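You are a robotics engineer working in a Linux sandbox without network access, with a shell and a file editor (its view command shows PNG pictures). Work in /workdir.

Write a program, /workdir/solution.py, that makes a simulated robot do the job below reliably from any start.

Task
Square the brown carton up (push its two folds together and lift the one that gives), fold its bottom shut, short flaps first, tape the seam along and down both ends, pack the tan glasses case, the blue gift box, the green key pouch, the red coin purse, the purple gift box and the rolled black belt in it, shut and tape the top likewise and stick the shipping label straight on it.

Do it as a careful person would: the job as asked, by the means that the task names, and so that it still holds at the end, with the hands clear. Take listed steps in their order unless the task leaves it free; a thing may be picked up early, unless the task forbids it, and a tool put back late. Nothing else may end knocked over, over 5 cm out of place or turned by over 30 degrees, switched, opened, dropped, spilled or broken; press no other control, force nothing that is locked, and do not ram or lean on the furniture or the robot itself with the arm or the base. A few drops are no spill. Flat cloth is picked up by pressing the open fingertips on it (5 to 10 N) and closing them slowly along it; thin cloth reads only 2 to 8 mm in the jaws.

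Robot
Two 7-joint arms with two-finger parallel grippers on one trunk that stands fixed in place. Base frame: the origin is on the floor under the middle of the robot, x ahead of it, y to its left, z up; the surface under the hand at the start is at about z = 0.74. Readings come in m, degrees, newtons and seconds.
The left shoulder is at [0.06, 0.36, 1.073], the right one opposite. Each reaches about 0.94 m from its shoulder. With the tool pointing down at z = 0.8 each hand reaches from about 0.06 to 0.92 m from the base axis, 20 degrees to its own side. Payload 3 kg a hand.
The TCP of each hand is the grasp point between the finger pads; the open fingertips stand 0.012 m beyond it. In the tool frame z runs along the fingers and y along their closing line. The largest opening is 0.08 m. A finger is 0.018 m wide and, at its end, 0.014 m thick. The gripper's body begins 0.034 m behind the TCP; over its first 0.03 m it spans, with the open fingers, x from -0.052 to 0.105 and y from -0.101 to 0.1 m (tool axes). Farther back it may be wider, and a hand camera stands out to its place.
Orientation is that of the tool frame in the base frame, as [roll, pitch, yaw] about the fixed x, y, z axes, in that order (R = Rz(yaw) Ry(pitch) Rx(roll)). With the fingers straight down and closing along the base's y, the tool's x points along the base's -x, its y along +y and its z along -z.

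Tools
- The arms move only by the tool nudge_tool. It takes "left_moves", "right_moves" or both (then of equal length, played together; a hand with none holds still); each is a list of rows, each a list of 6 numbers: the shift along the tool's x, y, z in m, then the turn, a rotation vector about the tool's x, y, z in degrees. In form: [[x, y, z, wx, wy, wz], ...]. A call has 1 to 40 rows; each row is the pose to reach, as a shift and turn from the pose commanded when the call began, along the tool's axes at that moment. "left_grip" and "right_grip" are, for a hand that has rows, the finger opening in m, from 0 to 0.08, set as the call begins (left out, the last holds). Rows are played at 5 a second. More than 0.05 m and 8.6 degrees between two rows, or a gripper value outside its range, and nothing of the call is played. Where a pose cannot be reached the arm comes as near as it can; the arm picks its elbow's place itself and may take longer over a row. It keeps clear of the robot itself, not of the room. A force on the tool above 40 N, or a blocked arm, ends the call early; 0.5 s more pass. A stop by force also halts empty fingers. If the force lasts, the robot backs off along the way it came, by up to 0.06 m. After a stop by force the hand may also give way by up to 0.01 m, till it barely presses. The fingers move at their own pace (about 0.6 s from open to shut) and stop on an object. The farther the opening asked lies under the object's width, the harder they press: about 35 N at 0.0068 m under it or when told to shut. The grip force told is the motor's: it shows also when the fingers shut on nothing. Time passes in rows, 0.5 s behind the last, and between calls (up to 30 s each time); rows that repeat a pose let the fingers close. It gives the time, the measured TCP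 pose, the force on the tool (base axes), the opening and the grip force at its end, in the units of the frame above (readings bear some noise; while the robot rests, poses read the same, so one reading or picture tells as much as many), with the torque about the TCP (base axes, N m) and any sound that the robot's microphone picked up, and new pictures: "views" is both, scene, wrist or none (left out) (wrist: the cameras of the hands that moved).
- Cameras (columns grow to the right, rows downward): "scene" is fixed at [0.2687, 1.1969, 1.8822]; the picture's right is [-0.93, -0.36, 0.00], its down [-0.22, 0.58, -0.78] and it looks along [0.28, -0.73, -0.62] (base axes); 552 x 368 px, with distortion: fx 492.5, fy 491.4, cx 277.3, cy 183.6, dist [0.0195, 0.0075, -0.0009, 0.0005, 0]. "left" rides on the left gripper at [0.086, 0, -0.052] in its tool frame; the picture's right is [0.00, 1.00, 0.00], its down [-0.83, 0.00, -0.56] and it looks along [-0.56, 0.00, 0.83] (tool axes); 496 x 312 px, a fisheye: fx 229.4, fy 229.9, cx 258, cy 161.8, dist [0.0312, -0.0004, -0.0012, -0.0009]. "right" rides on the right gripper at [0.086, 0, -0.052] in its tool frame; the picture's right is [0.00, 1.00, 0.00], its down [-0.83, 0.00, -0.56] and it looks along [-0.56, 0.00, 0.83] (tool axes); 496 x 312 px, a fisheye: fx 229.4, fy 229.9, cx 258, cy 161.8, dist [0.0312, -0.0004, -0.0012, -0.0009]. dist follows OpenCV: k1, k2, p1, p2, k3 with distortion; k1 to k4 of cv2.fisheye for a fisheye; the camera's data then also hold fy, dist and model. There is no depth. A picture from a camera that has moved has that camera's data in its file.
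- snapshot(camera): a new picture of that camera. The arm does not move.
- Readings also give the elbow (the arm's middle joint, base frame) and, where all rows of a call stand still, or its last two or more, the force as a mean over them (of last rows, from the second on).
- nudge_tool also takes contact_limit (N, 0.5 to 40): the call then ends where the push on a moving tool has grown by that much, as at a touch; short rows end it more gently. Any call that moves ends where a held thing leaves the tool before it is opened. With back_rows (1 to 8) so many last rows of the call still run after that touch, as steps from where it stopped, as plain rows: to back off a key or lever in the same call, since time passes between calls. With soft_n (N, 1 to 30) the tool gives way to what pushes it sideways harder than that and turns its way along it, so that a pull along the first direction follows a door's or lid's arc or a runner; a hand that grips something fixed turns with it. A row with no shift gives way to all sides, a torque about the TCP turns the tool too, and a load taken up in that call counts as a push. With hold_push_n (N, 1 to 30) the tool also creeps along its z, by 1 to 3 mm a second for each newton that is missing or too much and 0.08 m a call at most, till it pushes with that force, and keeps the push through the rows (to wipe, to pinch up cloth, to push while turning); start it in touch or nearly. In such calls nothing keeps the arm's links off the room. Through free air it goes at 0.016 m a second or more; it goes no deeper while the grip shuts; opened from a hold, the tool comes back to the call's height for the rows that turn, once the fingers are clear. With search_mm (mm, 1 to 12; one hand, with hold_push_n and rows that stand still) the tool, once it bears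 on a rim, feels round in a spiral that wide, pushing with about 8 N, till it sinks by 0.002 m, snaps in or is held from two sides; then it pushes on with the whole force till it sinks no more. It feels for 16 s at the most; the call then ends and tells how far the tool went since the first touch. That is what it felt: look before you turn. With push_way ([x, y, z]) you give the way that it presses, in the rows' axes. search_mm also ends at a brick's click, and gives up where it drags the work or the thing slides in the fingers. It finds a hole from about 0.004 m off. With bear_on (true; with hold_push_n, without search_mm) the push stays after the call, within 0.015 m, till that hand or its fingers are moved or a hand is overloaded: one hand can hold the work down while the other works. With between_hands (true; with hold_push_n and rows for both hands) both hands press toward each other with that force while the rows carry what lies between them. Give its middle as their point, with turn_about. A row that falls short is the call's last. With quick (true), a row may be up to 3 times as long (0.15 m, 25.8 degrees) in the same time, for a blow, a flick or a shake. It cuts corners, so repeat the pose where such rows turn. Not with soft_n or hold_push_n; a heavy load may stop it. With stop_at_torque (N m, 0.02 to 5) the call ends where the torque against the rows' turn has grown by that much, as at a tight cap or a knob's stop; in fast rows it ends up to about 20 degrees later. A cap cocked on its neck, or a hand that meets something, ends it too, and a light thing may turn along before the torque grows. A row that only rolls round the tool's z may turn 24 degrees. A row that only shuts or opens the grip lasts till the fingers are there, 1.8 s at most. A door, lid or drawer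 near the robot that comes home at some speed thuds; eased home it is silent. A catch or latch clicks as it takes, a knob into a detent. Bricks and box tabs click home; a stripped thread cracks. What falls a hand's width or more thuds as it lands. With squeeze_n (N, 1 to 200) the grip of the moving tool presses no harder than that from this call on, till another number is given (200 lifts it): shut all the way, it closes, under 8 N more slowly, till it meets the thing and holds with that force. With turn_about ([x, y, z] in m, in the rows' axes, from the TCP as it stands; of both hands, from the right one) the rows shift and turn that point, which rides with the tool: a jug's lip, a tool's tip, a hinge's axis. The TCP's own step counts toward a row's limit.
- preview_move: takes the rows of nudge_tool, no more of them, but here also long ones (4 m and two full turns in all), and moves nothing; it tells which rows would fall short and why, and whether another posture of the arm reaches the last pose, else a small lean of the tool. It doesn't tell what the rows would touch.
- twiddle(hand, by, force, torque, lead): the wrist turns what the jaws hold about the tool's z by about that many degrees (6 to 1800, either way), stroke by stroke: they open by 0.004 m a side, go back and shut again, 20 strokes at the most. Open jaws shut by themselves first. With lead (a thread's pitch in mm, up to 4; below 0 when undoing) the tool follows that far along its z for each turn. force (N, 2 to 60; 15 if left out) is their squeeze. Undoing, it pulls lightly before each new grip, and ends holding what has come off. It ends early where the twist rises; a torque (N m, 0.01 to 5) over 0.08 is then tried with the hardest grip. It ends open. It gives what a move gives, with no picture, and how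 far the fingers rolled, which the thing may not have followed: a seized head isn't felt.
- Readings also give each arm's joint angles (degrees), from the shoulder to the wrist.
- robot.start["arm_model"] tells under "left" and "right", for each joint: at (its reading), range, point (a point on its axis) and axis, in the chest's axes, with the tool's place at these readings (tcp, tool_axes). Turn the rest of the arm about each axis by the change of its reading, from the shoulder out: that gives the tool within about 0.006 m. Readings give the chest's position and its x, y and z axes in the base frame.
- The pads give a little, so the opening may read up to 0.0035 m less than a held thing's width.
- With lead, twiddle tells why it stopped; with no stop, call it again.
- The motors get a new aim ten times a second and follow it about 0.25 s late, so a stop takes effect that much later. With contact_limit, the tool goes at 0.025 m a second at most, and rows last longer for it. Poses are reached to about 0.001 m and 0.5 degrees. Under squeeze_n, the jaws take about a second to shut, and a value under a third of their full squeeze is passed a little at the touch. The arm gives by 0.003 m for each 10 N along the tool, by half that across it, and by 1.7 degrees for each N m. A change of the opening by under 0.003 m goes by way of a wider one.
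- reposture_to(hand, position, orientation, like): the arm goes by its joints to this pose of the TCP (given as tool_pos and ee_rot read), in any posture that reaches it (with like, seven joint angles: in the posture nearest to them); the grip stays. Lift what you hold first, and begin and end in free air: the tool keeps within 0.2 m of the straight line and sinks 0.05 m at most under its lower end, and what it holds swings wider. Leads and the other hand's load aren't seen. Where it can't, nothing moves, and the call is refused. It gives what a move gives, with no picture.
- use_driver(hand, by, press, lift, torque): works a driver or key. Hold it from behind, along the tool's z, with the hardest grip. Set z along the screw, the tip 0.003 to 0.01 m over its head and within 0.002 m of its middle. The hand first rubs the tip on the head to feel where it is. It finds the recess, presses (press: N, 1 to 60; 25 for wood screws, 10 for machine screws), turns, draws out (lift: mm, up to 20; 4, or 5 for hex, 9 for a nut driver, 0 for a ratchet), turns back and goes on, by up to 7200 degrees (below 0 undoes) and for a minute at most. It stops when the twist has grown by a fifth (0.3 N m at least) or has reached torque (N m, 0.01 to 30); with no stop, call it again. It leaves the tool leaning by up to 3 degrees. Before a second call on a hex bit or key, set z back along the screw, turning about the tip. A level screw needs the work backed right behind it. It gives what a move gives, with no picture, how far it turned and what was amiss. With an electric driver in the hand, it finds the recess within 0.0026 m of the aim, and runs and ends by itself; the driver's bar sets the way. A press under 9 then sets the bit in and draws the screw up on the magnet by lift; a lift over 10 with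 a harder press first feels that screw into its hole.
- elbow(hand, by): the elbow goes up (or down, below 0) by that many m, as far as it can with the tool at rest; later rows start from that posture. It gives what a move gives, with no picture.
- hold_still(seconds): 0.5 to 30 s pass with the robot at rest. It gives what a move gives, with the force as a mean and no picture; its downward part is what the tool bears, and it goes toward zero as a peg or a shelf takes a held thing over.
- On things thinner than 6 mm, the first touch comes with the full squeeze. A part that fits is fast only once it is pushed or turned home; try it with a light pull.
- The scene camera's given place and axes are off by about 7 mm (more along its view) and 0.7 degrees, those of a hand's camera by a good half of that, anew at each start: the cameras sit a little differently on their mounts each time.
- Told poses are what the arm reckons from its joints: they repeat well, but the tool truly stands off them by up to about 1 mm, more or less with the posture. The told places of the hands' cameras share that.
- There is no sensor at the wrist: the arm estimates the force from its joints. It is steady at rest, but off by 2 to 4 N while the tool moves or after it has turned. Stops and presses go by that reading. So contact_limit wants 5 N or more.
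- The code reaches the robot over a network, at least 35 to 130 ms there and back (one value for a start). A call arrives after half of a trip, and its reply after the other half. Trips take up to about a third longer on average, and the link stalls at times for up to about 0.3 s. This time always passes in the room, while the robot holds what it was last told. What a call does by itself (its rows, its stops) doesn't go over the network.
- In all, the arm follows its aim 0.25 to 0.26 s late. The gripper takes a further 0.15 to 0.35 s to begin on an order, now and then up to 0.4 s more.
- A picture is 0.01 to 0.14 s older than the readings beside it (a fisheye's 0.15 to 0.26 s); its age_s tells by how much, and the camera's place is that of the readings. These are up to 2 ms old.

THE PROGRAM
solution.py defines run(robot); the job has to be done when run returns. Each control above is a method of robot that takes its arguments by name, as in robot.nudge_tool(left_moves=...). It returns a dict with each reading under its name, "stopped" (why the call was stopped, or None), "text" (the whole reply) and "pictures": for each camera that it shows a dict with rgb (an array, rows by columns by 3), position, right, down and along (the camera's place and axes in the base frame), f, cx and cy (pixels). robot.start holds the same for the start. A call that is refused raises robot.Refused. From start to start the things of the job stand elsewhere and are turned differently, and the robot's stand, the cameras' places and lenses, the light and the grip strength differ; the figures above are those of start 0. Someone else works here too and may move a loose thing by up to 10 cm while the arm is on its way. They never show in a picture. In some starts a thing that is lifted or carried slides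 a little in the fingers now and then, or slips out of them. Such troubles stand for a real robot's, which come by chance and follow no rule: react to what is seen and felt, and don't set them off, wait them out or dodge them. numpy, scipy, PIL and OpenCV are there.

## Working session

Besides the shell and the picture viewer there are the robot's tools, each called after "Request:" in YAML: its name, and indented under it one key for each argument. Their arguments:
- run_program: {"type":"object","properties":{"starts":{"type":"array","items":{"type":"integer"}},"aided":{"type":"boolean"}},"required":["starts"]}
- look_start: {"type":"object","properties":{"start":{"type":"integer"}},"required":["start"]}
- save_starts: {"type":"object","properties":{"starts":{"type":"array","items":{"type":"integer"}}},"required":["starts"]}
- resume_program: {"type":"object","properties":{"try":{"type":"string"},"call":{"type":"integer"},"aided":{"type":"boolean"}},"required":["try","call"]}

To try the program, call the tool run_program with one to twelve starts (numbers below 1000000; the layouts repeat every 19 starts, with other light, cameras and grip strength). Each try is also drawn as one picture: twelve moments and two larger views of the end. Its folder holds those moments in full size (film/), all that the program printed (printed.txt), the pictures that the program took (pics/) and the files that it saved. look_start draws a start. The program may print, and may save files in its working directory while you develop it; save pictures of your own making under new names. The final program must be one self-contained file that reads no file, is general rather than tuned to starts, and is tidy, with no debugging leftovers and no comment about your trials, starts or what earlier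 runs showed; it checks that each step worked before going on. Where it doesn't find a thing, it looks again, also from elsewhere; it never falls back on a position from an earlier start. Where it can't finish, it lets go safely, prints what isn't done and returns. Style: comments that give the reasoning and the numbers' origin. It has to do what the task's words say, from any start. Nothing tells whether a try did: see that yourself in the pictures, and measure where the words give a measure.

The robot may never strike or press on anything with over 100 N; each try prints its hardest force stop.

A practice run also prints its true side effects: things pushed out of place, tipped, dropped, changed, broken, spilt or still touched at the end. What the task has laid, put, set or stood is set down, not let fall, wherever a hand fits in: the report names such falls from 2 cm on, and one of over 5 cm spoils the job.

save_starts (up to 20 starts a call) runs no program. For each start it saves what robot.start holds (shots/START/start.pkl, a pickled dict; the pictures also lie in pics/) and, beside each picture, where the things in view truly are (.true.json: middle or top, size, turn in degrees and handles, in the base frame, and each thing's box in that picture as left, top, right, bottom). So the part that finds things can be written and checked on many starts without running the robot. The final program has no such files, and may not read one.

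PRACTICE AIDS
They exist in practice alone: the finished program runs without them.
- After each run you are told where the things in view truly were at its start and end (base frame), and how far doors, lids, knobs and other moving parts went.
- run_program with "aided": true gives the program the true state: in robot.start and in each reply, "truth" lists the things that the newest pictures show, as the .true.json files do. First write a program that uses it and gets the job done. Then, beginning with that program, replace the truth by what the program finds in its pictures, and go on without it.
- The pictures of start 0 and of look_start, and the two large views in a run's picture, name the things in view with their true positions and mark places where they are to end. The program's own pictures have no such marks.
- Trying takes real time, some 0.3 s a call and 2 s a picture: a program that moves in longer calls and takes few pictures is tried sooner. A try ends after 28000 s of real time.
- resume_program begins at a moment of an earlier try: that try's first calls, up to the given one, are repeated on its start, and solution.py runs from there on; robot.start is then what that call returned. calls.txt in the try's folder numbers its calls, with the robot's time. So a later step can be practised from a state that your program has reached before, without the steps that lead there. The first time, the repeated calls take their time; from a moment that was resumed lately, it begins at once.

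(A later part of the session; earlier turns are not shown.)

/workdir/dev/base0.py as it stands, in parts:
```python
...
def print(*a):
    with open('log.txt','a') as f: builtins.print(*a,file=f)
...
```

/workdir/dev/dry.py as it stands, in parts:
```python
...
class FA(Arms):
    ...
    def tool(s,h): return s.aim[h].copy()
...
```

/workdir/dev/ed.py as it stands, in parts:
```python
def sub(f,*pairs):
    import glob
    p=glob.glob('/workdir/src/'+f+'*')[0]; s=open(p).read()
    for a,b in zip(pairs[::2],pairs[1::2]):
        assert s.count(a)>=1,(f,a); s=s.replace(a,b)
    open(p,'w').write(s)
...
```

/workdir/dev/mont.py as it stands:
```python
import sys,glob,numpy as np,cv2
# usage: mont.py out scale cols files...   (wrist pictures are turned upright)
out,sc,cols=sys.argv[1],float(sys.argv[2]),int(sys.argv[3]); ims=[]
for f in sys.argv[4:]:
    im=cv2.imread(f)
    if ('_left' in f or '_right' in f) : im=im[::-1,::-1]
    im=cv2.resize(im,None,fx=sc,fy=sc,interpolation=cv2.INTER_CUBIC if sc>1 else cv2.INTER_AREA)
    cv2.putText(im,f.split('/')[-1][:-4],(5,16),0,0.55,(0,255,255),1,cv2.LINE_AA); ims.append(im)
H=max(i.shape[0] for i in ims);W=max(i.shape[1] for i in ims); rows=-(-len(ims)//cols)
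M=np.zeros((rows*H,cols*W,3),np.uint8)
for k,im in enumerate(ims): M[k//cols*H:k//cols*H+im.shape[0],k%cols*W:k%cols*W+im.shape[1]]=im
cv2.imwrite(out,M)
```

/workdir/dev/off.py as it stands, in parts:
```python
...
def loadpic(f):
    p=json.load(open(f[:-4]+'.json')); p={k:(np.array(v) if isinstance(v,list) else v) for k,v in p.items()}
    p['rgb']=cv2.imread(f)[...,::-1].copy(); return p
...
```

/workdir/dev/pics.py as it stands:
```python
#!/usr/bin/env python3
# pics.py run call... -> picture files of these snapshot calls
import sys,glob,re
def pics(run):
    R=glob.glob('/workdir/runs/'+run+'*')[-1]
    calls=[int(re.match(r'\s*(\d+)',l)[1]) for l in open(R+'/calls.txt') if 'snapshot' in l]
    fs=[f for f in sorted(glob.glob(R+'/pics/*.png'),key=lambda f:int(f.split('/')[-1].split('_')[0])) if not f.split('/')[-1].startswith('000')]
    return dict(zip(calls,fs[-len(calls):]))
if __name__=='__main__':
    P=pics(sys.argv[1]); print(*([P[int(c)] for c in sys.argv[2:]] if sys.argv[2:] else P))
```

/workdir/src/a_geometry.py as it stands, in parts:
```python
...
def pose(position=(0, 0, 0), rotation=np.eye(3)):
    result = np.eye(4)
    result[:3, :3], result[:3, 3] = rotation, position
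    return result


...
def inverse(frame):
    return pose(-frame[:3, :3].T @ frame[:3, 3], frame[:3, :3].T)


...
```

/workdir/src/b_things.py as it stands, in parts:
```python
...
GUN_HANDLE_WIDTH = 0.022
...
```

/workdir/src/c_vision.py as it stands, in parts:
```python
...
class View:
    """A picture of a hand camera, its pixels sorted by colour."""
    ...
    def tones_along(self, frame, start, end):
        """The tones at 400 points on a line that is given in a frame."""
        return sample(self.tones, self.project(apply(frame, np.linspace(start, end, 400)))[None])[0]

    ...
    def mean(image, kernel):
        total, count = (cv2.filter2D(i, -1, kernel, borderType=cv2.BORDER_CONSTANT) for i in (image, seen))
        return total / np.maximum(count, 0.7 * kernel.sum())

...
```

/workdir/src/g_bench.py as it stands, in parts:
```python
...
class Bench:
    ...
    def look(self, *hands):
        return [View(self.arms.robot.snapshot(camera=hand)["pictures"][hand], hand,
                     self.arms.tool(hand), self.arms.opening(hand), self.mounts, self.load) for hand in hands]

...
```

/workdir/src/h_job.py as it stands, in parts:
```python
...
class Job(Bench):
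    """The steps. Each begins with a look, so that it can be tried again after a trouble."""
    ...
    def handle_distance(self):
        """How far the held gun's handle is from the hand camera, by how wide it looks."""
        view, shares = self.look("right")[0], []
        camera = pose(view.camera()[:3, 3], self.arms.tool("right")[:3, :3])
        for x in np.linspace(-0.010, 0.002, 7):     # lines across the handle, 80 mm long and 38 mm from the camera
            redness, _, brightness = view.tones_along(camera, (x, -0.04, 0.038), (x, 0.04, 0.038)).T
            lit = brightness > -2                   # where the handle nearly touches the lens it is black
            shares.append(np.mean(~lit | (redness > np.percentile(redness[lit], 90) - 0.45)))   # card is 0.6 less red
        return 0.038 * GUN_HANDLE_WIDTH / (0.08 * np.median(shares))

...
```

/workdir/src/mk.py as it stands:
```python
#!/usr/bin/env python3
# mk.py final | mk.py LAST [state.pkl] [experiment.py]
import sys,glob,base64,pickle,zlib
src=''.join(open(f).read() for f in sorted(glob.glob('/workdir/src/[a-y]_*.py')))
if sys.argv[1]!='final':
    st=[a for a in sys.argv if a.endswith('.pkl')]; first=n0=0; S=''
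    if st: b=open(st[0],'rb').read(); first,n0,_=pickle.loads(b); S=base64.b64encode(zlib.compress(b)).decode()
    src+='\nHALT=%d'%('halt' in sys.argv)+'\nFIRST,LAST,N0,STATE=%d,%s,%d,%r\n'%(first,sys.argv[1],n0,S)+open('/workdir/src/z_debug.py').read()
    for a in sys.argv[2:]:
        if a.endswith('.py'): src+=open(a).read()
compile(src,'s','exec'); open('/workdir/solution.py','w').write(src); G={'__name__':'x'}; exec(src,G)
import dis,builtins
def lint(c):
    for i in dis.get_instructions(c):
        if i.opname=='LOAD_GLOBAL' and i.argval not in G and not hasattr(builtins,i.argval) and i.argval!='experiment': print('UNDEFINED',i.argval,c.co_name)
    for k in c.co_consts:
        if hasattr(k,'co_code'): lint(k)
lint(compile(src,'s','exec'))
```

View /workdir/v/a.png

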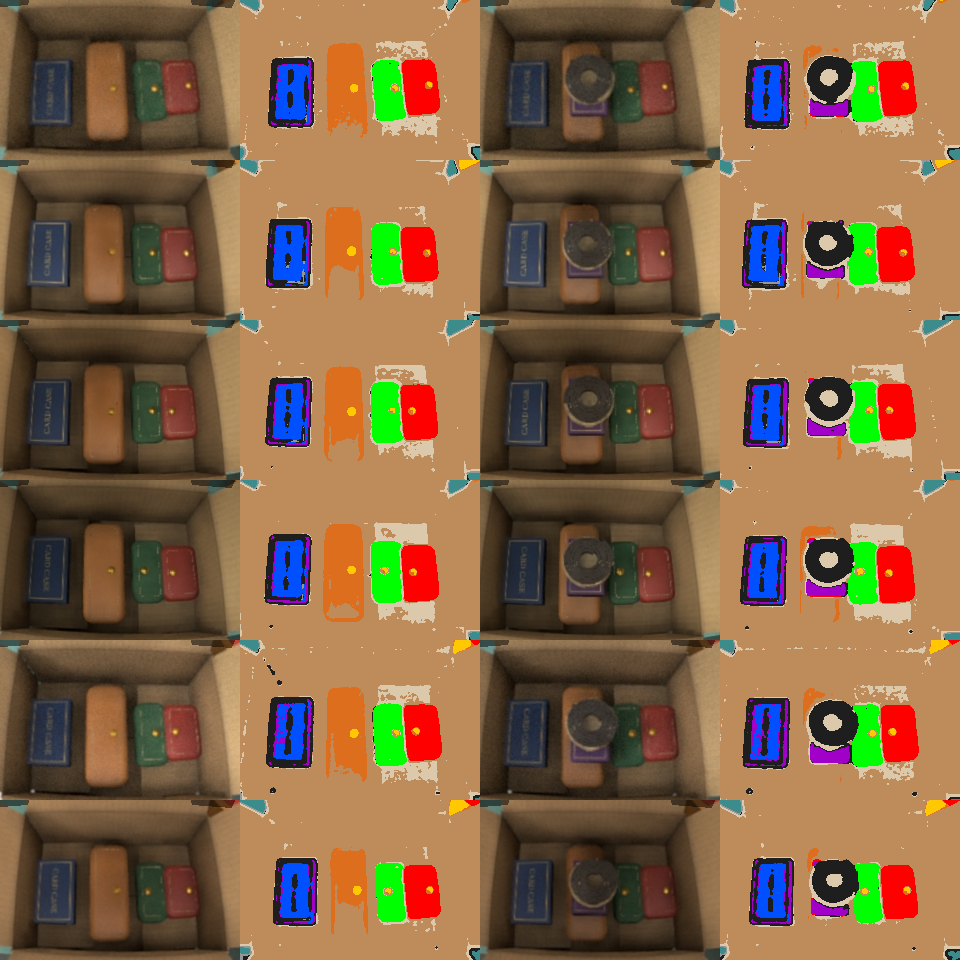

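```bash
cd /workdir; python3 dev/mont.py v/a.png 0.8 4 $(python3 dev/pics.py 072_start304 188 191 215 218 242 245 270 273 298 301)
```

```text
(no output)
```

View /workdir/v/a.png

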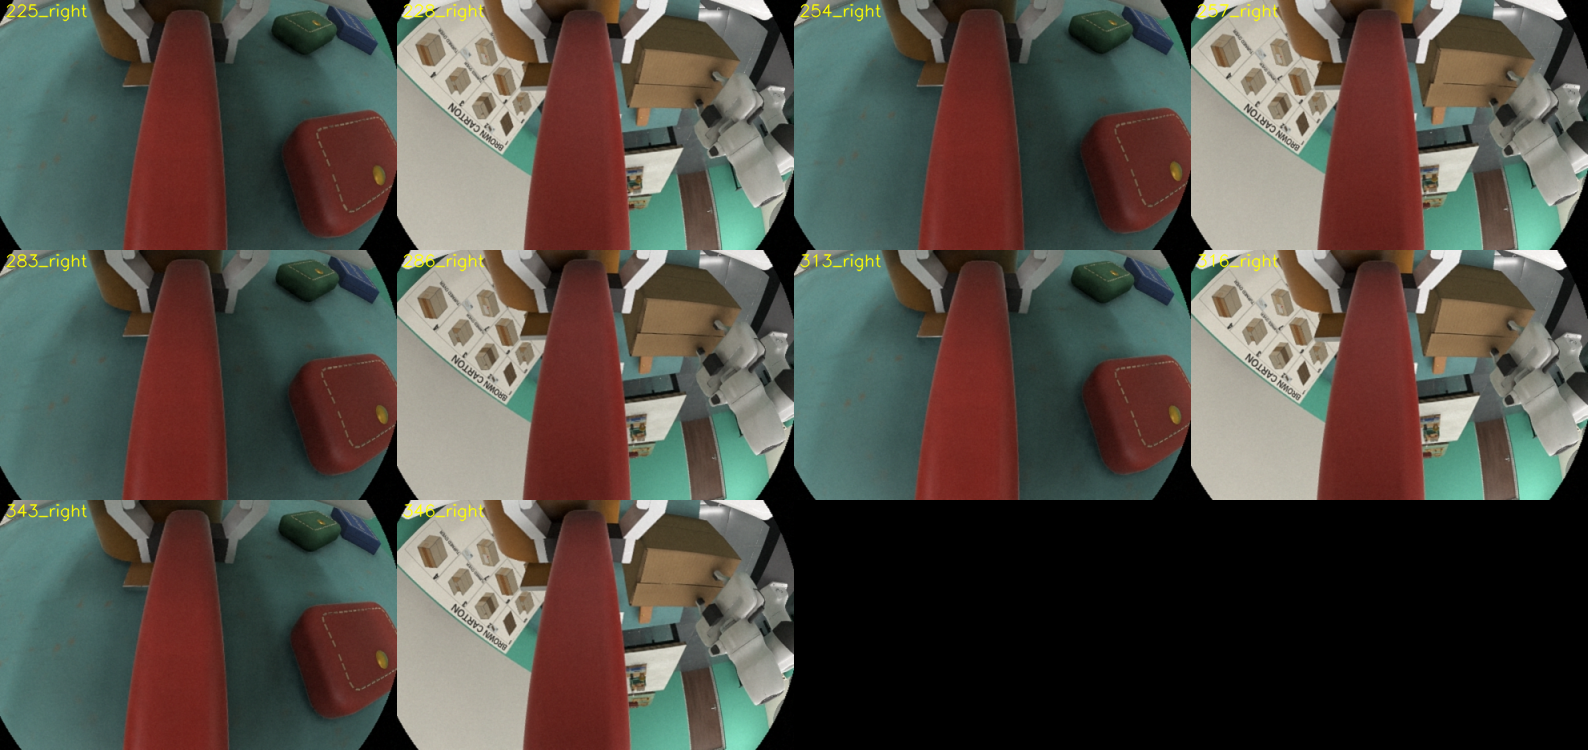

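```bash
cd /workdir; cat src/c_vision.py; cat src/z_debug.py | head -130
```

```text
# ---------------------------------------------------------------------------- vision

# Colours as (log red/green, log blue/green, log brightness), each less the table's own value,
# which takes out a camera's cast and exposure. They are medians over pictures of the things.
PALETTE = [
    ("table", 0.00, 0.00, 0.0), ("table", 0.03, 0.00, -0.6), ("wall", -0.35, -0.17, -0.1),
    ("card", 0.54, -0.31, 0.1), ("card", 0.57, -0.33, -0.7), ("beige", 0.44, -0.17, -0.3),
    ("tan", 0.70, -0.48, 0.0), ("tape", 0.71, -0.65, -0.2),
    ("red", 1.15, -0.09, -0.3), ("red", 0.90, -0.07, -0.5),
    ("blue", 0.03, 0.42, -0.5), ("blue", 0.15, 0.27, -0.2),
    ("green", -0.02, -0.24, -0.4), ("green", 0.00, -0.18, -0.9),
    ("purple", 0.60, 0.45, -0.4), ("purple", 0.55, 0.25, 0.0), ("purple", 0.38, 0.32, -1.0),
    ("dark", 0.38, -0.03, -0.6), ("dark", 0.30, 0.06, -1.1),
    ("grey", 0.33, 0.01, 0.1), ("white", 0.33, 0.02, 0.6),
]
COLOUR_NAMES = np.array([entry[0] for entry in PALETTE])
COLOUR_VALUES = np.array([entry[1:] for entry in PALETTE], np.float32)
COLOUR_WEIGHTS = np.float32([1, 1, 0.25])   # shadows change brightness four times as much as hue
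MAP_STEP = 0.004
MAP_X = np.arange(0.36, 1.10, MAP_STEP)     # the part of the room that the arms can reach
MAP_Y = np.arange(-0.90, 0.90, MAP_STEP)
MOUNT_SPREAD = np.array([0.004] * 3 + [np.radians(0.4)] * 3)    # as stated for a hand camera


def cells(points):
    """The rows and columns of the map that these points lie in."""
    return tuple(np.int32(np.clip((points[..., k] - axis[0]) / MAP_STEP, 0, len(axis) - 1))
                 for k, axis in enumerate((MAP_X, MAP_Y)))


def patches(mask):
    """The connected parts of a map, numbered from 1; what is under 28 mm across is left out."""
    return cv2.connectedComponents(cv2.morphologyEx(np.uint8(mask), cv2.MORPH_OPEN, np.ones((7, 7))))[1]


def sample(image, pixels):
    pixels = pixels.astype(np.float32)
    return cv2.remap(image, pixels[..., 0], pixels[..., 1], cv2.INTER_LINEAR)


def cast(points, eye, z):
    """Where the rays from the eye through these points meet the level z."""
    return eye[:2] + (points[:, :2] - eye[:2]) * ((eye[2] - z) / (eye[2] - points[:, 2:]))


class View:
    """A picture of a hand camera, its pixels sorted by colour."""

    def __init__(self, picture, hand, tool, opening, mounts, load=None):
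        self.picture, self.hand, self.mounts = picture, hand, mounts
        self.told = pose(picture["position"],
                         np.column_stack([picture[axis] for axis in ("right", "down", "along")]))
        self.rgb = cv2.GaussianBlur(np.float32(picture["rgb"]), (0, 0), 0.8)
        self.open = self.beside_fingers(tool, opening, load)
        log = np.log(self.rgb + 8)
        tones = np.dstack([log[..., 0] - log[..., 1], log[..., 2] - log[..., 1], log.mean(2)])
        self.tones = tones - self.table_tone(tones)
        misfit = [(((self.tones - value) * COLOUR_WEIGHTS) ** 2).sum(2) for value in COLOUR_VALUES]
        self.colour, self.regions = np.argmin(misfit, 0), {}

    def beside_fingers(self, tool, opening, load):
        """1 where the picture shows the room: inside the lens's circle, and off the fingers and an item in them."""
        clear = np.uint8(self.rgb.max(2) > 7)
        parts = [prism(rectangle(-0.011, 0.011, side * (opening / 2 + inner), side * (opening / 2 + outer)), z0, z1)
                 for side in (1, -1)
                 for z0, z1, inner, outer in ((-0.012, 0.014, -0.003, 0.017), (-0.045, -0.012, 0.002, 0.029))]
        if load and load.hand == self.hand and load.name in ITEMS:
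            parts.append(load.corners)
        for part in parts:
            cv2.fillConvexPoly(clear, cv2.convexHull(np.int32(self.project(apply(tool, part.reshape(-1, 3))))), 0)
        return np.float32(clear)

    def table_tone(self, tones):
        """The table is the blue-green surface in front of the robot; the walls are a purer green."""
        grid = np.stack(np.meshgrid(np.arange(0.55, 1.0, 0.01), np.arange(-0.7, 0.7, 0.01), [TABLE]), -1)
        pixels = self.project(grid[:, :, 0])
        seen = sample(tones, pixels)[sample(self.open, pixels) > 0.99]
        teal = seen[(seen[:, 0] < -0.17) & (seen[:, 0] > -0.5) & (abs(seen[:, 1] + 0.04) < 0.13)]
        return np.median(teal, 0) if len(teal) > 20 else np.float32([-0.33, -0.05, 4.77])

    def camera(self):
        return nudged(self.told, self.mounts[self.hand])

    def project(self, points):
        """Pixels of base-frame points, by OpenCV's fisheye model."""
        local = apply(inverse(self.camera()), points)
        radius = np.hypot(local[..., 0], local[..., 1]) + 1e-12
        angle = np.minimum(np.arctan2(radius, local[..., 2]), 1.5)
        bent = angle * np.polyval(list(self.picture["dist"])[::-1] + [1], angle ** 2) / radius
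        p = self.picture
        return local[..., :2] * bent[..., None] * [p["f"], p["fy"]] + [p["cx"], p["cy"]]

    def trust(self, points):
        """How much this view counts for these points: the steeper it looks at them, the less is hidden."""
        ray = points - self.camera()[:3, 3]
        return (ray[..., 2] / np.linalg.norm(ray, axis=-1)) ** 6

    def mask(self, colours):
        return np.float32(np.isin(COLOUR_NAMES, colours)[self.colour])

    def region(self, colours):
        """Where a thing of these colours is, with its print and studs, and what is seen through it."""
        key = tuple(colours)
        if key not in self.regions:
            closed = cv2.morphologyEx(self.mask(colours), cv2.MORPH_CLOSE, np.ones((3, 3)))
            self.regions[key] = np.float32(binary_fill_holes(closed))
        return self.regions[key]

    def share(self, colours, points):
        """The share of the visible ones among these points that show one of the colours."""
        pixels = self.project(points)[None]
        visible = sample(self.open, pixels)
        return float((sample(self.mask(colours), pixels) * visible).sum() / max(visible.sum(), 1))

    def tones_along(self, frame, start, end):
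        """The tones at 400 points on a line that is given in a frame."""
        return sample(self.tones, self.project(apply(frame, np.linspace(start, end, 400)))[None])[0]

    def outline(self, shape, place):
        """The shape's sample points that lie on its outline, their pixels and outward normals."""
        eye = self.camera()[:3, 3]
        world = apply(place, shape.points)
        flat = cast(world, eye, TABLE)
        along = cast(apply(place, shape.points + 0.001 * shape.tangents), eye, TABLE) - flat
        across = along[:, ::-1] * [1, -1] / (np.linalg.norm(along, axis=1, keepdims=True) + 1e-12)
        hulls = [ConvexHull(cast(apply(place, part.reshape(-1, 3)), eye, TABLE), qhull_options="QJ").equations
                 for part in shape.parts]

        def outside(distance):
            probe = flat + distance * across
            return np.all([(probe @ h[:, :2].T + h[:, 2]).max(1) > 0 for h in hulls], 0)

        way = 1.0 * (outside(0.0004) & outside(0.01)) - (outside(-0.0004) & outside(-0.01))
        keep = way != 0
        pixels, ahead, beyond = (
            self.project(np.column_stack([spot, np.full(len(spot), TABLE)])[keep])
            for spot in (flat, flat + along, flat + 0.001 * way[:, None] * across))
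        normals = (ahead - pixels)[:, ::-1] * [1, -1]
        normals *= (np.sign((normals * (beyond - pixels)).sum(1))
                    / (np.linalg.norm(normals, axis=1) + 1e-12))[:, None]
        return shape.points[keep], pixels, normals

    def edges(self, shape, place, reach):
        """Look up to reach pixels across the outline for the step out of the shape's colours.

        Gives the points that found one, its pixels, the normals, and how many points were in view.
        """
        points, pixels, normals = self.outline(shape, place)
        reach = round(reach * max(1, 0.25 / apart(self.told, place)[0]))       # at least 1 mm for each pixel asked
        offsets = np.arange(-reach - 3, reach + 3.1, 0.5)
        lines = pixels[:, None] + offsets[:, None] * normals[:, None]
        rgb, own, clear = (sample(image, lines) for image in (self.rgb, self.region(shape.colours), self.open))

        def moved(values, by):
            return values[:, 6 + by:len(offsets) - 6 + by]

        # The colours 2 to 3 pixels to either side say which step is meant; its steepest place
        # says where it is, whatever the blur.
        gate = (np.maximum(moved(own, -4), moved(own, -6)) * (1 - np.maximum(moved(own, 4), moved(own, 6)))
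                * moved(clear, -6) * moved(clear, 6))
        before, slope, after = (np.linalg.norm(moved(rgb, k + 1) - moved(rgb, k - 1), axis=2) for k in (-1, 0, 1))
        centre = offsets[6:-6]
        score = (gate > 0.5) * (slope >= before) * (slope >= after) * slope / (1 + (centre / reach) ** 2)
        rows, best = np.arange(len(points)), score.argmax(1)
        a, b, c = before[rows, best], slope[rows, best], after[rows, best]
        steepest = centre[best] + 0.25 * (a - c) / np.minimum(a - 2 * b + c, -1e-6)
        found = score[rows, best] > 2
        in_view = int((clear[:, len(offsets) // 2] > 0.99).sum())
        return points[found], (pixels + steepest[:, None] * normals)[found], normals[found], in_view


def colour_map(views, colours, heights=(0,)):
    """A map of the table: how much each cell shows these colours at all these heights, and whether it is seen.

    With the heights of a thing's foot and top, just its ground plan is left of its outline.
    """
    grid = np.stack(np.meshgrid(np.add(heights, TABLE), MAP_X, MAP_Y, indexing="ij"), -1)[..., [1, 2, 0]]
    total, weights = 0, 0
    for view in views:
        mask = view.mask(colours) if "table" in colours else view.region(colours)
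        layers = [view.project(layer) for layer in grid]
        own, seen = (np.min([sample(image, pixels) for pixels in layers], 0) for image in (mask, view.open))
        weight = seen * view.trust(grid[0])
        total, weights = total + weight * own, weights + weight
    return np.float32(total / (weights + 1e-9)), np.float32(weights > 1e-4)


def search(views, shape, yaws, allowed, on_table, raised):
    """Slide the shape's ground plan over the colour map. Gives (score, pose) for each yaw, the best first.

    The inside should have the shape's colours, and a 12 mm band around it should not; with
    on_table the band should show the table. The score is 1 at most.
    """
    own, seen = colour_map(views, shape.colours, np.add(shape.heights, raised))
    foreign = own + 0.4 * (seen - colour_map(views, ["table"], shape.heights[-1:])[0]) if on_table else own

    def mean(image, kernel):
        total, count = (cv2.filter2D(i, -1, kernel, borderType=cv2.BORDER_CONSTANT) for i in (image, seen))
        return total / np.maximum(count, 0.7 * kernel.sum())

    found = []
    for yaw in yaws:
        corners = [apply(level(0, 0, yaw), part.reshape(-1, 3))[:, 1::-1] / MAP_STEP
                   for part in shape.parts if part[..., 2].min() < 0.08]       # flaps are no part of the ground plan
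        half = int(max(abs(c).max() for c in corners)) + 6
        inside = np.zeros((2 * half + 1,) * 2, np.float32)
        for c in corners:
            cv2.fillConvexPoly(inside, cv2.convexHull(np.int32(np.round(c + half))), 1)
        band = cv2.dilate(inside, np.ones((9, 9))) - cv2.dilate(inside, np.ones((3, 3)))
        score = np.where(allowed, mean(own, inside) - mean(foreign, band), -9)
        i, j = np.unravel_index(score.argmax(), score.shape)
        found.append((float(score[i, j]), level(MAP_X[i], MAP_Y[j], yaw, TABLE + raised)))
    return sorted(found, key=lambda option: -option[0])


def fit(views, things, reaches=(8, 4, 2), calibrate=False, tilting=False):
    """Move each (shape, pose) until its outline lies on the edges in the views: on its level, unless tilting.

    With calibrate, the errors of the cameras' mounts are fitted too; views with differently turned
    hands tell them apart from the things' places. Gives the poses, and for each the share of its
    visible outline that found an edge.
    """
    shapes, places = zip(*things)
    mounts = views[0].mounts
    freedoms = np.diag([0.001] * 3 + [np.radians(1)] * 3)[range(6) if tilting else [0, 1, 5]]
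    count = len(freedoms) * len(places)
    for reach in reaches:
        matches = [(view, k, *view.edges(shape, places[k], reach))
                   for view in views for k, shape in enumerate(shapes)]

        def moved(values):
            if calibrate:
                mounts.update(zip(HANDS, values[count:].reshape(2, 6) * MOUNT_SPREAD))
            return list(map(nudged, places, values[:count].reshape(len(places), -1) @ freedoms))

        def misses(values):
            now = moved(values)
            pixels = [((view.project(apply(now[k], points)) - found) * normals).sum(1)
                      for view, k, points, found, normals, _ in matches]
            return np.concatenate(pixels + [0.05 * values[:count], 2 * values[count:]])

        start = np.concatenate([np.zeros(count)] + [mounts[hand] / MOUNT_SPREAD for hand in HANDS if calibrate])
        places = moved(least_squares(misses, start, loss="soft_l1", f_scale=reach / 5, max_nfev=25).x)
    counts = np.zeros((len(places), 2))
    for view, k, points, _, _, in_view in matches:
        counts[k] += view.trust(places[k][:3, 3]) * np.array([len(points), in_view])
    return places, counts[:, 0] / np.maximum(counts[:, 1], 0.5)



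# ======== debug harness
import pickle, base64, traceback, time as _time
def log(*a):
    with open('log.txt','a') as f: f.write(' '.join(map(str,a))+'\n')
print=log
def _p(T): return '%.0f %.0f %.0f'%tuple(T[:3,3]*1000)
class Spy:
    def __init__(s,r): s.r=r; s.start=r.start; s.Refused=r.Refused; s.n=N0; s.truth={}; s.fresh={}; s.ang={}
    def __getattr__(s,name):
        def call(**k):
            s.n+=1
            try: r=getattr(s.r,name)(**k)
            except Exception as e: log(' c%d'%s.n,name,'REFUSED',e); raise
            if name=='snapshot':
                s.fresh={t['name']:t for t in r.get('truth') or []}; s.truth.update(s.fresh); o=['%s=%.0f'%(''.join(w[0] for w in n.split()[2:]),t['now']) for n,t in s.fresh.items() if 'now' in t and abs(t['now']-s.ang.get(n,0))>.7]
                s.ang.update({n:t['now'] for n,t in s.fresh.items() if 'now' in t and abs(t['now']-s.ang.get(n,0))>.7})
                if o: log(' c%d snap'%s.n,*o)
                return r
            if name=='preview_move': return r
            o=' c%d t%.0f'%(s.n,r['clock'])
            if name!='nudge_tool': o+=' '+name
            for h in HANDS:
                if h+'_moves' in k or name=='hold_still' or k.get('hand')==h: o+=' |%s %s F%s w%.0f'%(h[0].upper(),' '.join('%.0f'%(x*1000) for x in r[h+'_tool_pos']),','.join('%d'%round(x) for x in r[h+'_wrist_force']),r[h+'_grip_width']*1000)
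            if 'right_moves' in k and abs(r['right_grip_width']-.023)<.002 and r['right_grasp_force']>10: o+=' T%s'%','.join('%.1f'%x for x in r['right_torque'])+' w%.1f'%(r['right_grip_width']*1000)
            log(o,r.get('heard') or '',*(['STOP',r['stopped'][:260]] if r['stopped'] else []),*['SHORT '+l[:220] for l in r['text'].split('\n') if 'out of reach' in l])
            return r
        return call
def _true(job,name):
    d=job.arms.robot.truth; n={GUN:'red tape gun',CARTON:'brown carton'}.get(name,name)
    if name==CARTON and job.carton_solid.halves[0,0]<0.13:
        t=d.get('brown carton inside'); return t and level(*t['top'][:2],t['yaw'])
    n=n.split(' on ')[0]
    if n not in d: return None
    L=level(*d[n]['centre'][:2],d[n]['yaw'])
    if name==GUN: return L@shift(-.034,-.017)
    if name==LABEL: return L@level(0,0,90,0)
    if name==CARTON: return L@level(0,0,90,0)@shift(0,-.085 if job.carton_solid.halves[0,2]<.01 else 0)
    return L
def _err(job,name):
    T=_true(job,name); P=job.places[name]
    return '%s (%.0f %.0f %.1f)'%(name.split()[0],*P[:2,3]*1000,yaw_of(P))+('' if T is None else ' err(%.0f %.0f %.0f)'%(*(P-T)[:2,3]*1000,wrap(yaw_of(P)-yaw_of(T),180)*(name!=BELT)))
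_fit,_search,_sup=fit,search,[]
def fit(*a,**k):
    r=_fit(*a,**k); _sup.append('f'+','.join('%.2f'%x for x in r[1])); return r
def search(*a,**k):
    r=_search(*a,**k); _sup.append('s%.2f'%r[0][0]); return r
class Dbg(Job):
    def look(s,*h):
        s.arms.robot.truth={} if not getattr(s,'_sv',0) else s.arms.robot.truth
        V=super().look(*h)
        for v in V: v.src=(dict(v.picture,rgb=cv2.imencode('.png',np.uint8(v.picture['rgb']))[1]),v.hand,s.arms.tool(v.hand),s.arms.opening(v.hand))
        s.__dict__.get('_V',[]).extend(v.src for v in V)
        return V
    def locate(s,name,views,*a,**k):
        pickle.dump(dict(name=name,views=[v.src for v in views],mounts=s.mounts,prior=s.places[name],true=_true(s,name),carton=(s.carton_solid.halves[0],s.middle,s.short,s.long),places=s.places,truth=s.arms.robot.truth),open('loc_%d.pkl'%s.arms.robot.n,'wb'))
        _sup.clear(); r=super().locate(name,views,*a,**k); log('LOC',_err(s,name),'off',r and round(r*1000),*_sup); return r
    def survey(s,names,*a,**k):
        _sup.clear(); s._sv=1
        try: r=super().survey(names,*a,**k)
        except Trouble: log('SURVEY',*_sup); raise
        finally: s._sv=0
        pickle.dump(dict(names=names,views=[v.src for v in r],mounts=s.mounts,true={n:_true(s,n) for n in names}),open('sur_%d.pkl'%s.arms.robot.n,'wb'))
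        log('SURVEY',len(r),*[n[:4]+_err(s,n).split('err')[-1] for n in names]); return r
    def handle_distance(s):
        r=super().handle_distance(); p=s.__dict__.pop('_hd',None)
        if s.arms.aim['right'][2,2]<-.9: s._hd=r
        else: log('droop',round(np.degrees((p-r)/.082)-1,1))
        return r
    def spot_inside(s,*a):
        r=super().spot_inside(*a); log('INSIDE',r and round(r*1000)); return r
    def look_for_fallen(s,n):
        _sup.clear(); s._sv=1; s.arms.robot.truth={}; s._V=[]
        try: r=super().look_for_fallen(n)
        finally:
            s._sv=0; pickle.dump(dict(names=[n],views=s.__dict__.pop('_V'),mounts=s.mounts,places=s.places,truth=s.arms.robot.truth,bare=s.bare),open('fall_%d.pkl'%s.arms.robot.n,'wb'))
        P=s.places[r]; t=s.arms.robot.truth.get(n)
        log('FALLEN',r,_p(P@shift(z=ITEMS[r].height/2)),'yaw %.0f tilt %.0f'%(yaw_of(P),np.degrees(np.arccos(min(1,P[2,2])))),max(x for x in _sup if x[0]=='f'),t and (t['centre'],t['yaw'],t['tilt'])); return r
    def tape_contrasts(s):
        r=super().tape_contrasts(); log('TAPE',*['%.2f'%v for v in r.values()]); return r
    def check_label(s):
        try: super().check_label()
        finally: log('label',_sup[-1])
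    def shift_item(s,name,hold,goal):
        log('SHIFT',name,hold.hand,'carry' if hold.width else 'slide',_p(goal)); return super().shift_item(name,hold,goal)
    def steps(s):
        def wrapped(i,text,f):
            def g():
                st={k:v for k,v in s.__dict__.items() if k not in('arms','carton_shape','carton_solid')}; st['aim']=s.arms.aim; st['load']=s.load and tuple(s.load)
                st['cs']=s.carton_shape.__dict__; st['cl']=s.carton_solid.__dict__; st['leaflet']=[(c.__dict__,p) for c,p in s.leaflet]
                pickle.dump((i,s.arms.robot.n,st),open('state_%d.pkl'%s.arms.robot.n,'wb')); log('STEP',i,text,'@%d'%s.arms.robot.n)
                try: f()
                except Trouble as e:
                    log('TROUBLE',e)
                    if HALT and not isinstance(e,Slipped): raise KeyError('halt')
                    raise
                if i==LAST<25:
                    st={k:v for k,v in s.__dict__.items() if k not in('arms','carton_shape','carton_solid')}; st['aim']=s.arms.aim; st['load']=s.load and tuple(s.load)
                    st['cs']=s.carton_shape.__dict__; st['cl']=s.carton_solid.__dict__; st['leaflet']=[(c.__dict__,p) for c,p in s.leaflet]
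                    pickle.dump((i+1,s.arms.robot.n,st),open('state_%d.pkl'%s.arms.robot.n,'wb')); raise KeyError('halt')
            return g
        return [(t,wrapped(i,t,f)) for i,(t,f) in enumerate(super().steps())][FIRST:LAST+1]
def peek(job,cam='scene'): job.arms.robot.snapshot(camera=cam)
def run(robot):
    job=Dbg(Spy(robot))
    if STATE:
        import zlib
        st=pickle.loads(zlib.decompress(base64.b64decode(STATE)))[2]; job.arms.aim=st.pop('aim')
        job.carton_shape=Shape.__new__(Shape); job.carton_shape.__dict__=st.pop('cs'); job.carton_solid=Solid.__new__(Solid); job.carton_solid.__dict__=st.pop('cl')
        for k,(d,p) in enumerate(st.setdefault('leaflet',[])): c=Solid.__new__(Solid); c.__dict__=d; st['leaflet'][k]=(c,p)
        job.__dict__.update(st); job.load=job.load and Load(*job.load); h=job.carton_solid.halves[0]
        job.carton_shape,job.carton_solid=standing(job.middle,job.short,job.long) if h[0]<.13 else (FLAT_SHAPE,FLAT_SOLID) if h[2]<.01 else lying(88)
    try:
        if 'experiment' in globals(): experiment(job)
        elif hasattr(job,'do'): job.do()
        else:
            for t,f in job.steps(): f()
    except Trouble: pass
    except KeyError as e:
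        if 'halt' not in str(e): log('EXC',traceback.format_exc()[-700:])
    except Exception: log('EXC',traceback.format_exc()[-700:])
    log('END @%d'%job.arms.robot.n)
```

```bash
cd /workdir; cat dev/dry.py | head -120; cat dev/t11.py; cat dev/ed.py
```

```text
# kinematic dry run of the whole job: dry.py "range(19)"; numbers >= 19 are random mixtures of layouts
exec(open('/workdir/dev/off.py').read())
from scipy.spatial.distance import cdist
cv2.setNumThreads(1)
def y0(P): return (P[CARTON][1,3]+P[GUN][1,3]+.317+P[LABEL][1,3]-.35)/3
def layout(s):
    P=truth(s)
    if s<19: return P
    r=np.random.default_rng(s); Y0=r.uniform(-.08,.19)
    while 1:
        Q={}
        for n in [CARTON,GUN,LABEL,*ATTITUDES]:
            for k in range(60):
                O=truth(r.integers(19)); T=shift(r.normal()*.008,Y0-y0(O)+r.normal()*.012)@O[n]@level(0,0,r.uniform(-90,90) if n in ITEMS else r.normal()*3,0)
                if min(np.hypot(*(T[:3,3]-SHOULDER[h])[:2]) for h in HANDS)<.886 and gap(SOLIDS.get(n,FLAT_SOLID),T,[(SOLIDS.get(m,FLAT_SOLID),p) for m,p in Q.items()])>(.02 if n in ITEMS else .002): Q[n]=T; break
        if len(Q)==9: return Q
def ik(hand,q,goal):
    for _ in range(25):
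        tool,places,axes=forward(hand,q)
        miss=np.r_[goal[:3,3]-tool[:3,3],.3*turn_vector(goal[:3,:3]@tool[:3,:3].T)]
        if abs(miss).max()<3e-4: break
        J=np.vstack([np.cross(axes,tool[:3,3]-places).T,.3*axes.T])
        q=np.clip(q+np.degrees(J.T@np.linalg.solve(J@J.T+1e-4*np.eye(6),miss)),*JOINT_LIMITS.T)
    return q,abs(miss).max()
class FA(Arms):
    def __init__(s,job):
        s.job=job; s.aim={'left':pose((.56,.173,1.038),DOWN),'right':pose((.613,-.325,1.01),DOWN)}; s.q={'left':np.array([15.7,-.3,4.9,124,0,56.3,20.6]),'right':np.array([5,5,-1.4,121.9,.2,53.2,3.6])}
        s.w=dict(left=.08,right=.08); s.trail=[]; s.sounds=''; s.robot=type('R',(),dict(Refused=KeyError))
    def tool(s,h): return s.aim[h].copy()
    def joints(s,h): return s.q[h]
    def force(s,h): return np.zeros(3)
    def opening(s,h): return s.w[h]
    sounds=property(lambda s:"rip snap",lambda s,v:0)
    def wait(s,x): pass
    def straighten(s,h):
        if abs(s.q[h]-PARK_JOINTS).max()>12: s.q[h]=ik(h,PARK_JOINTS,PARK[h])[0]
    def grip(s,h,o,squeeze=200):
        j=s.job
        if o==0: f=sys._getframe(1); o=f.f_locals['hold'].width if 'hold' in f.f_locals else .022 if 'gun' in f.f_code.co_name else .003
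        s.w[h]=o; return o
    def play(s,rows,opt):
        j=s.job
        for h in rows[0]: s.w[h]=opt.get(h+'_grip',s.w[h])
        for row in rows:
            for h,T in row.items():
                if np.dot(apart(T,s.aim[h]),(1,.002))<1e-4: continue
                s.q[h],m=ik(h,s.q[h],T); s.aim[h]=T
                if m>1e-3: j.note(h[0]+' SHORT',-m*1000,0)
                mg=np.minimum(s.q[h]-JOINT_LIMITS[:,0],JOINT_LIMITS[:,1]-s.q[h]); j.note('%s j%d'%(h[0],mg.argmin()+1),mg.min(),5)
                pts=apply(T,hand_points(s.w[h])); ap=arm_points(h,s.q[h])
                if j.load and j.load.hand==h and T[2,3]>j.load.taken_at[2,3]+.005: pts=np.vstack([pts,apply(T,np.vstack(j.load.corners))])
                j.note(h[0]+' arm-table',(ap[:,2].min()-TABLE-ARM_RADIUS)*1000,5)
                j.note(h[0]+' leaflet',1000*min(clearance(pts,j.leaflet),clearance(ap,j.leaflet)-ARM_RADIUS),5)
                if CARTON in j.places and j.i not in(3,8) and not (12<=j.i<=17 and apart(T,j.places[CARTON])[0]<.13): j.note(h[0]+' arm-carton',1000*(j.carton_solid.distance(j.places[CARTON],ap)-ARM_RADIUS),3)
                for n,p in j.places.items():
                    if n==CARTON or n==j.focus or j.load and n==j.load.name or apart(p,T)[0]>.5: continue
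                    j.note(h[0]+' '+n.split()[0],1000*min(SOLIDS[n].distance(p,pts),SOLIDS[n].distance(p,ap)-ARM_RADIUS+.004),3)
            A,B=(np.vstack([arm_points(h,s.q[h]),apply(s.aim[h],[(0,0,-.13)])]) for h in HANDS); j.note('arms',cdist(A,B).min()*1000-116,5 if j.i!=6 else -7)
        return False
class Dry(Job):
    def __init__(s,P):
        global Arms
        A=Arms; Arms=lambda r: FA(s); super().__init__(None); Arms=A
        s.P=P; s.notes={}; s.focus=None; s.sq=0; s.shifts=0
    def note(s,k,v,lim):
        if v<lim:
            f=sys._getframe(1)
            while 'h_job' not in f.f_code.co_filename: f=f.f_back
            k+='@%s%d'%(f.f_code.co_name,f.f_lineno)
            s.notes[s.i,k]=min(v,s.notes.get((s.i,k),lim))
    def look(s,*h): return [type('V',(),dict(share=lambda *a:0,tones_along=lambda s,f,a,b,c=[0]:np.array([(c.append(0),len(c)%3==2)[1],0,0])))()]*len(h)
    def survey(s,names):
        for v in s.overview(): break
        s.places.update(s.P)
    def map_table(s,v):
        import pickle; B=pickle.load(open('/workdir/dev/bare.pkl','rb')); k=s.k if s.k in B else sorted(B)[s.k%len(B)]
        for d,p in B[k][1]:
            c=Solid.__new__(Solid); c.__dict__=d; p=shift(0,y0(s.P)-y0(truth(k)))@p
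            while gap(c,p,s.obstacles()[len(s.leaflet):])<.01 and s.k!=k: p=shift(.005)@p
            s.leaflet.append((c,p))
        if s.k==k: s.bare=B[k][0]; return
        y=y0(s.P); s.bare=((MAP_X>.55)&(MAP_X<1.0))[:,None]&((MAP_Y>min(y-.58,min(s.P[n][1,3] for n in s.P)-.06))&(MAP_Y<y+.66))
    def locate(s,n,v):
        if n!=getattr(s,'victim',0): return 0
        s.victim=None
        for _ in range(99):
            a,d=s.rng.uniform(0,360),s.rng.uniform(.03,.1); T=shift(d*cos(a),d*sin(a))@s.places[n]@level(0,0,s.rng.normal()*10,0)
            r=min(np.hypot(*(T[:3,3]-SHOULDER[h])[:2]) for h in HANDS)
            if gap(SOLIDS[n],T,s.obstacles(n))>.01 and s.bare[cells(apply(T,SOLIDS[n].rim))].all() and r<.91:
                s.places[n]=T; s.notes[s.i,'moved %s'%n.split()[0]]=r*1000; return d
        return 0
    def approach(s,n,h): s.focus=n; return super().approach(n,h)
    def visit(s,n,*a,**k): super().visit(n,*a,**k); s.focus=n
    def shift_item(s,*a): s.shifts+=1; return super().shift_item(*a)
    def press(s,h,poses,way,f,*a,**k): i=len(poses)//2-1; s.arms.move({h:poses[i]}); return i
    def squeeze(s): s.sq+=8; return s.sq
    def handle_distance(s): return 0
    def find_leaflet(s,v): pass
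    def check_label(s): pass
    def check_tape(s,*a): pass
    def spot_inside(s,*a): return 0
def sim(k):
    global print
    print=lambda *a: None; t0=time.process_time()
    j=Dry(layout(k)); o=''; j.k=k; j.rng=np.random.default_rng(k); j.victim=j.rng.choice(list(ATTITUDES)) if k>=100 else None
    for j.i,(t,f) in enumerate(j.steps()):
        try: f()
        except Trouble as e: o='TROUBLE %d %s'%(j.i,e); break
    return '%d st%.2f t%.0f sh%d '%(k,j.station[1,3],time.process_time()-t0,j.shifts)+', '.join('%d:%s %.0f'%(*a,v) for a,v in j.notes.items())+' '+o
if __name__=='__main__':
    from multiprocessing import Pool
    for r in Pool(2).imap(sim,eval(sys.argv[1])): print(r,flush=True)
exec(open('/workdir/dev/off.py').read())
import pickle
ims=[]; out={}
for f in sorted(glob.glob('runs/*/sur_9.pkl'))[::-1]:
    s=int(f.split('start')[1].split('/')[0])%19
    if s in out: continue
    try: d=loadloc(f); st=state(f.replace('sur_','state_'))
    except Exception as e: continue
    b=Bench.__new__(Bench); b.places=st['places']; b.carton_solid=FLAT_SOLID; b.leaflet=[]; b.map_table(d['views']); b.find_leaflet(d['views'])
    out[s]=(b.bare,[(c.__dict__,p) for c,p in b.leaflet])
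    im=cv2.cvtColor(np.uint8(b.bare*155+100),cv2.COLOR_GRAY2BGR)
    for so,p in b.obstacles():
        for q in apply(p,so.rim): cv2.circle(im,(int((q[1]-MAP_Y[0])/MAP_STEP),int((q[0]-MAP_X[0])/MAP_STEP)),1,(0,0,255),-1)
    im=im[::-1,::-1].copy(); cv2.putText(im,str(s),(5,170),0,.7,(0,255,255),2); ims.append(im)
pickle.dump(out,open('dev/bare.pkl','wb'))
cv2.imwrite('v/a.png',tile(ims,3))

def sub(f,*pairs):
    import glob
    p=glob.glob('/workdir/src/'+f+'*')[0]; s=open(p).read()
    for a,b in zip(pairs[::2],pairs[1::2]):
        assert s.count(a)>=1,(f,a); s=s.replace(a,b)
    open(p,'w').write(s)
def cut(f,a,b,new):
    import glob
    p=glob.glob('/workdir/src/'+f+'*')[0]; s=open(p).read()
    i=s.index(a); j=s.index(b,i+1) if b else len(s)
    open(p,'w').write(s[:i]+new+s[j:])
```

```bash
cd /workdir; cat > dev/t14.py <<'E'
# droop measure on all stored handle pictures
exec(open('/workdir/dev/off.py').read())
class A: pass
def hd(f,fn):
    p=loadpic(f); told=pose(p['position'],np.column_stack([p[a] for a in('right','down','along')])); tool=told@inverse(_C)
    j=A(); j.arms=A(); j.arms.tool=lambda h:tool; j.look=lambda h:[View(p,'right',tool,.022,{'right':np.zeros(6)})]
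    return fn(j)
def old(self):
    view, shares = self.look("right")[0], []
    camera = pose(view.camera()[:3, 3], self.arms.tool("right")[:3, :3])
    for x in np.linspace(-0.010, 0.002, 7):
        redness, _, brightness = view.tones_along(camera, (x, -0.04, 0.038), (x, 0.04, 0.038)).T
        lit = brightness > -2
        shares.append(np.mean(~lit | (redness > np.percentile(redness[lit], 90) - 0.45)))
    return 0.038 * GUN_HANDLE_WIDTH / (0.08 * np.median(shares))
for R in sorted(glob.glob('runs/'+sys.argv[1]+'*')):
    fs=[]
    for f in sorted(glob.glob(R+'/pics/*right.png')):
        im=np.float32(cv2.imread(f)[100:300,225:265]).mean((0,1))
        if im[2]>1.9*im[1]: fs.append(f)
    o=[]
    for a,b in zip(fs,fs[1:]):
        if int(b.split('/')[-1][:3])-int(a.split('/')[-1][:3]) in(3,4):
            o.append('%s:%.1f/%.1f(%.0f)'%(a.split('/')[-1][:3],*[np.degrees((hd(a,fn)-hd(b,fn))/.082) for fn in(old,Job.handle_distance)],1000*hd(a,Job.handle_distance)))
    if o: print(R[5:],*o)
E
python3 - <<'E'
exec(open('/workdir/dev/ed.py').read())
sub('h_','''            shares.append(np.mean(~lit | (redness > np.percentile(redness[lit], 90) - 0.45)))   # card is 0.6 less red
''','''            red = ~lit | (redness > np.percentile(redness[lit], 90) - 0.45)     # card is 0.6 less red
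            stretch = np.cumsum(~red)               # only the middle stretch counts: the red purse may lie beside it
            shares.append(np.mean(red & (stretch == stretch[len(red) // 2])))
''')
E
python3 dev/t14.py 06; python3 dev/t14.py 07
```

```text
060_start133 196:0.6/0.6(43) 252:2.2/2.2(42) 502:1.2/1.2(43)
060_start140 170:1.3/1.3(44)
061_start156 121:0.9/0.9(44)
061_start159 121:0.3/0.3(44)
062_start175 145:1.5/1.5(43) 416:0.6/0.6(44)
062_start178 107:0.6/0.6(43) 379:1.2/1.2(43)
063_start153 207:0.3/0.3(42) 276:0.0/0.0(42) 343:0.3/0.3(42) 409:0.0/0.0(41)
063_start155 122:0.7/0.7(38) 192:1.3/1.3(37) 261:1.3/1.3(37) 328:1.2/1.2(39) 394:0.7/0.7(38)
063_start161 124:1.3/1.3(45) 194:0.7/0.7(46) 255:1.7/1.7(46) 285:1.3/1.3(45) 315:2.2/2.2(45)
064_start153 172:0.0/0.0(41) 485:0.3/0.3(43)
066_start202 139:0.8/0.8(50) 403:0.4/0.4(50)
068_start203 129:0.4/0.4(48) 396:0.0/0.0(48)
068_start206 115:0.7/0.7(37) 384:0.4/0.4(37)
068_start208 114:0.6/0.6(42) 419:0.6/0.6(41)
068_start210 160:1.1/1.1(47) 434:1.1/1.1(47)
068_start214 114:0.3/0.3(44) 405:0.3/0.3(44)
072_start304 225:-12.6/0.6(43) 254:-11.5/0.3(42) 283:-11.5/0.3(42) 313:-11.2/0.6(42) 343:-10.9/0.3(42)
072_start305 168:0.5/0.5(40) 442:0.6/0.6(42)
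072_start306 134:1.5/1.5(36) 431:1.1/1.1(37)
072_start307 132:0.3/0.3(40) 408:0.8/0.8(41)
072_start308 132:0.9/0.9(43) 411:0.3/0.3(44)
072_start309 147:0.7/0.7(47) 557:0.8/0.8(48)
072_start310 149:0.7/0.7(45) 409:1.3/1.3(45)
072_start311 116:1.6/1.6(41) 403:1.5/1.5(39)
072_start312 150:0.8/0.8(40) 411:0.8/0.8(39)
072_start313 147:0.7/0.7(46)
```

```bash
cd /workdir; src/mk.py 1
```

```text
(no output)
```

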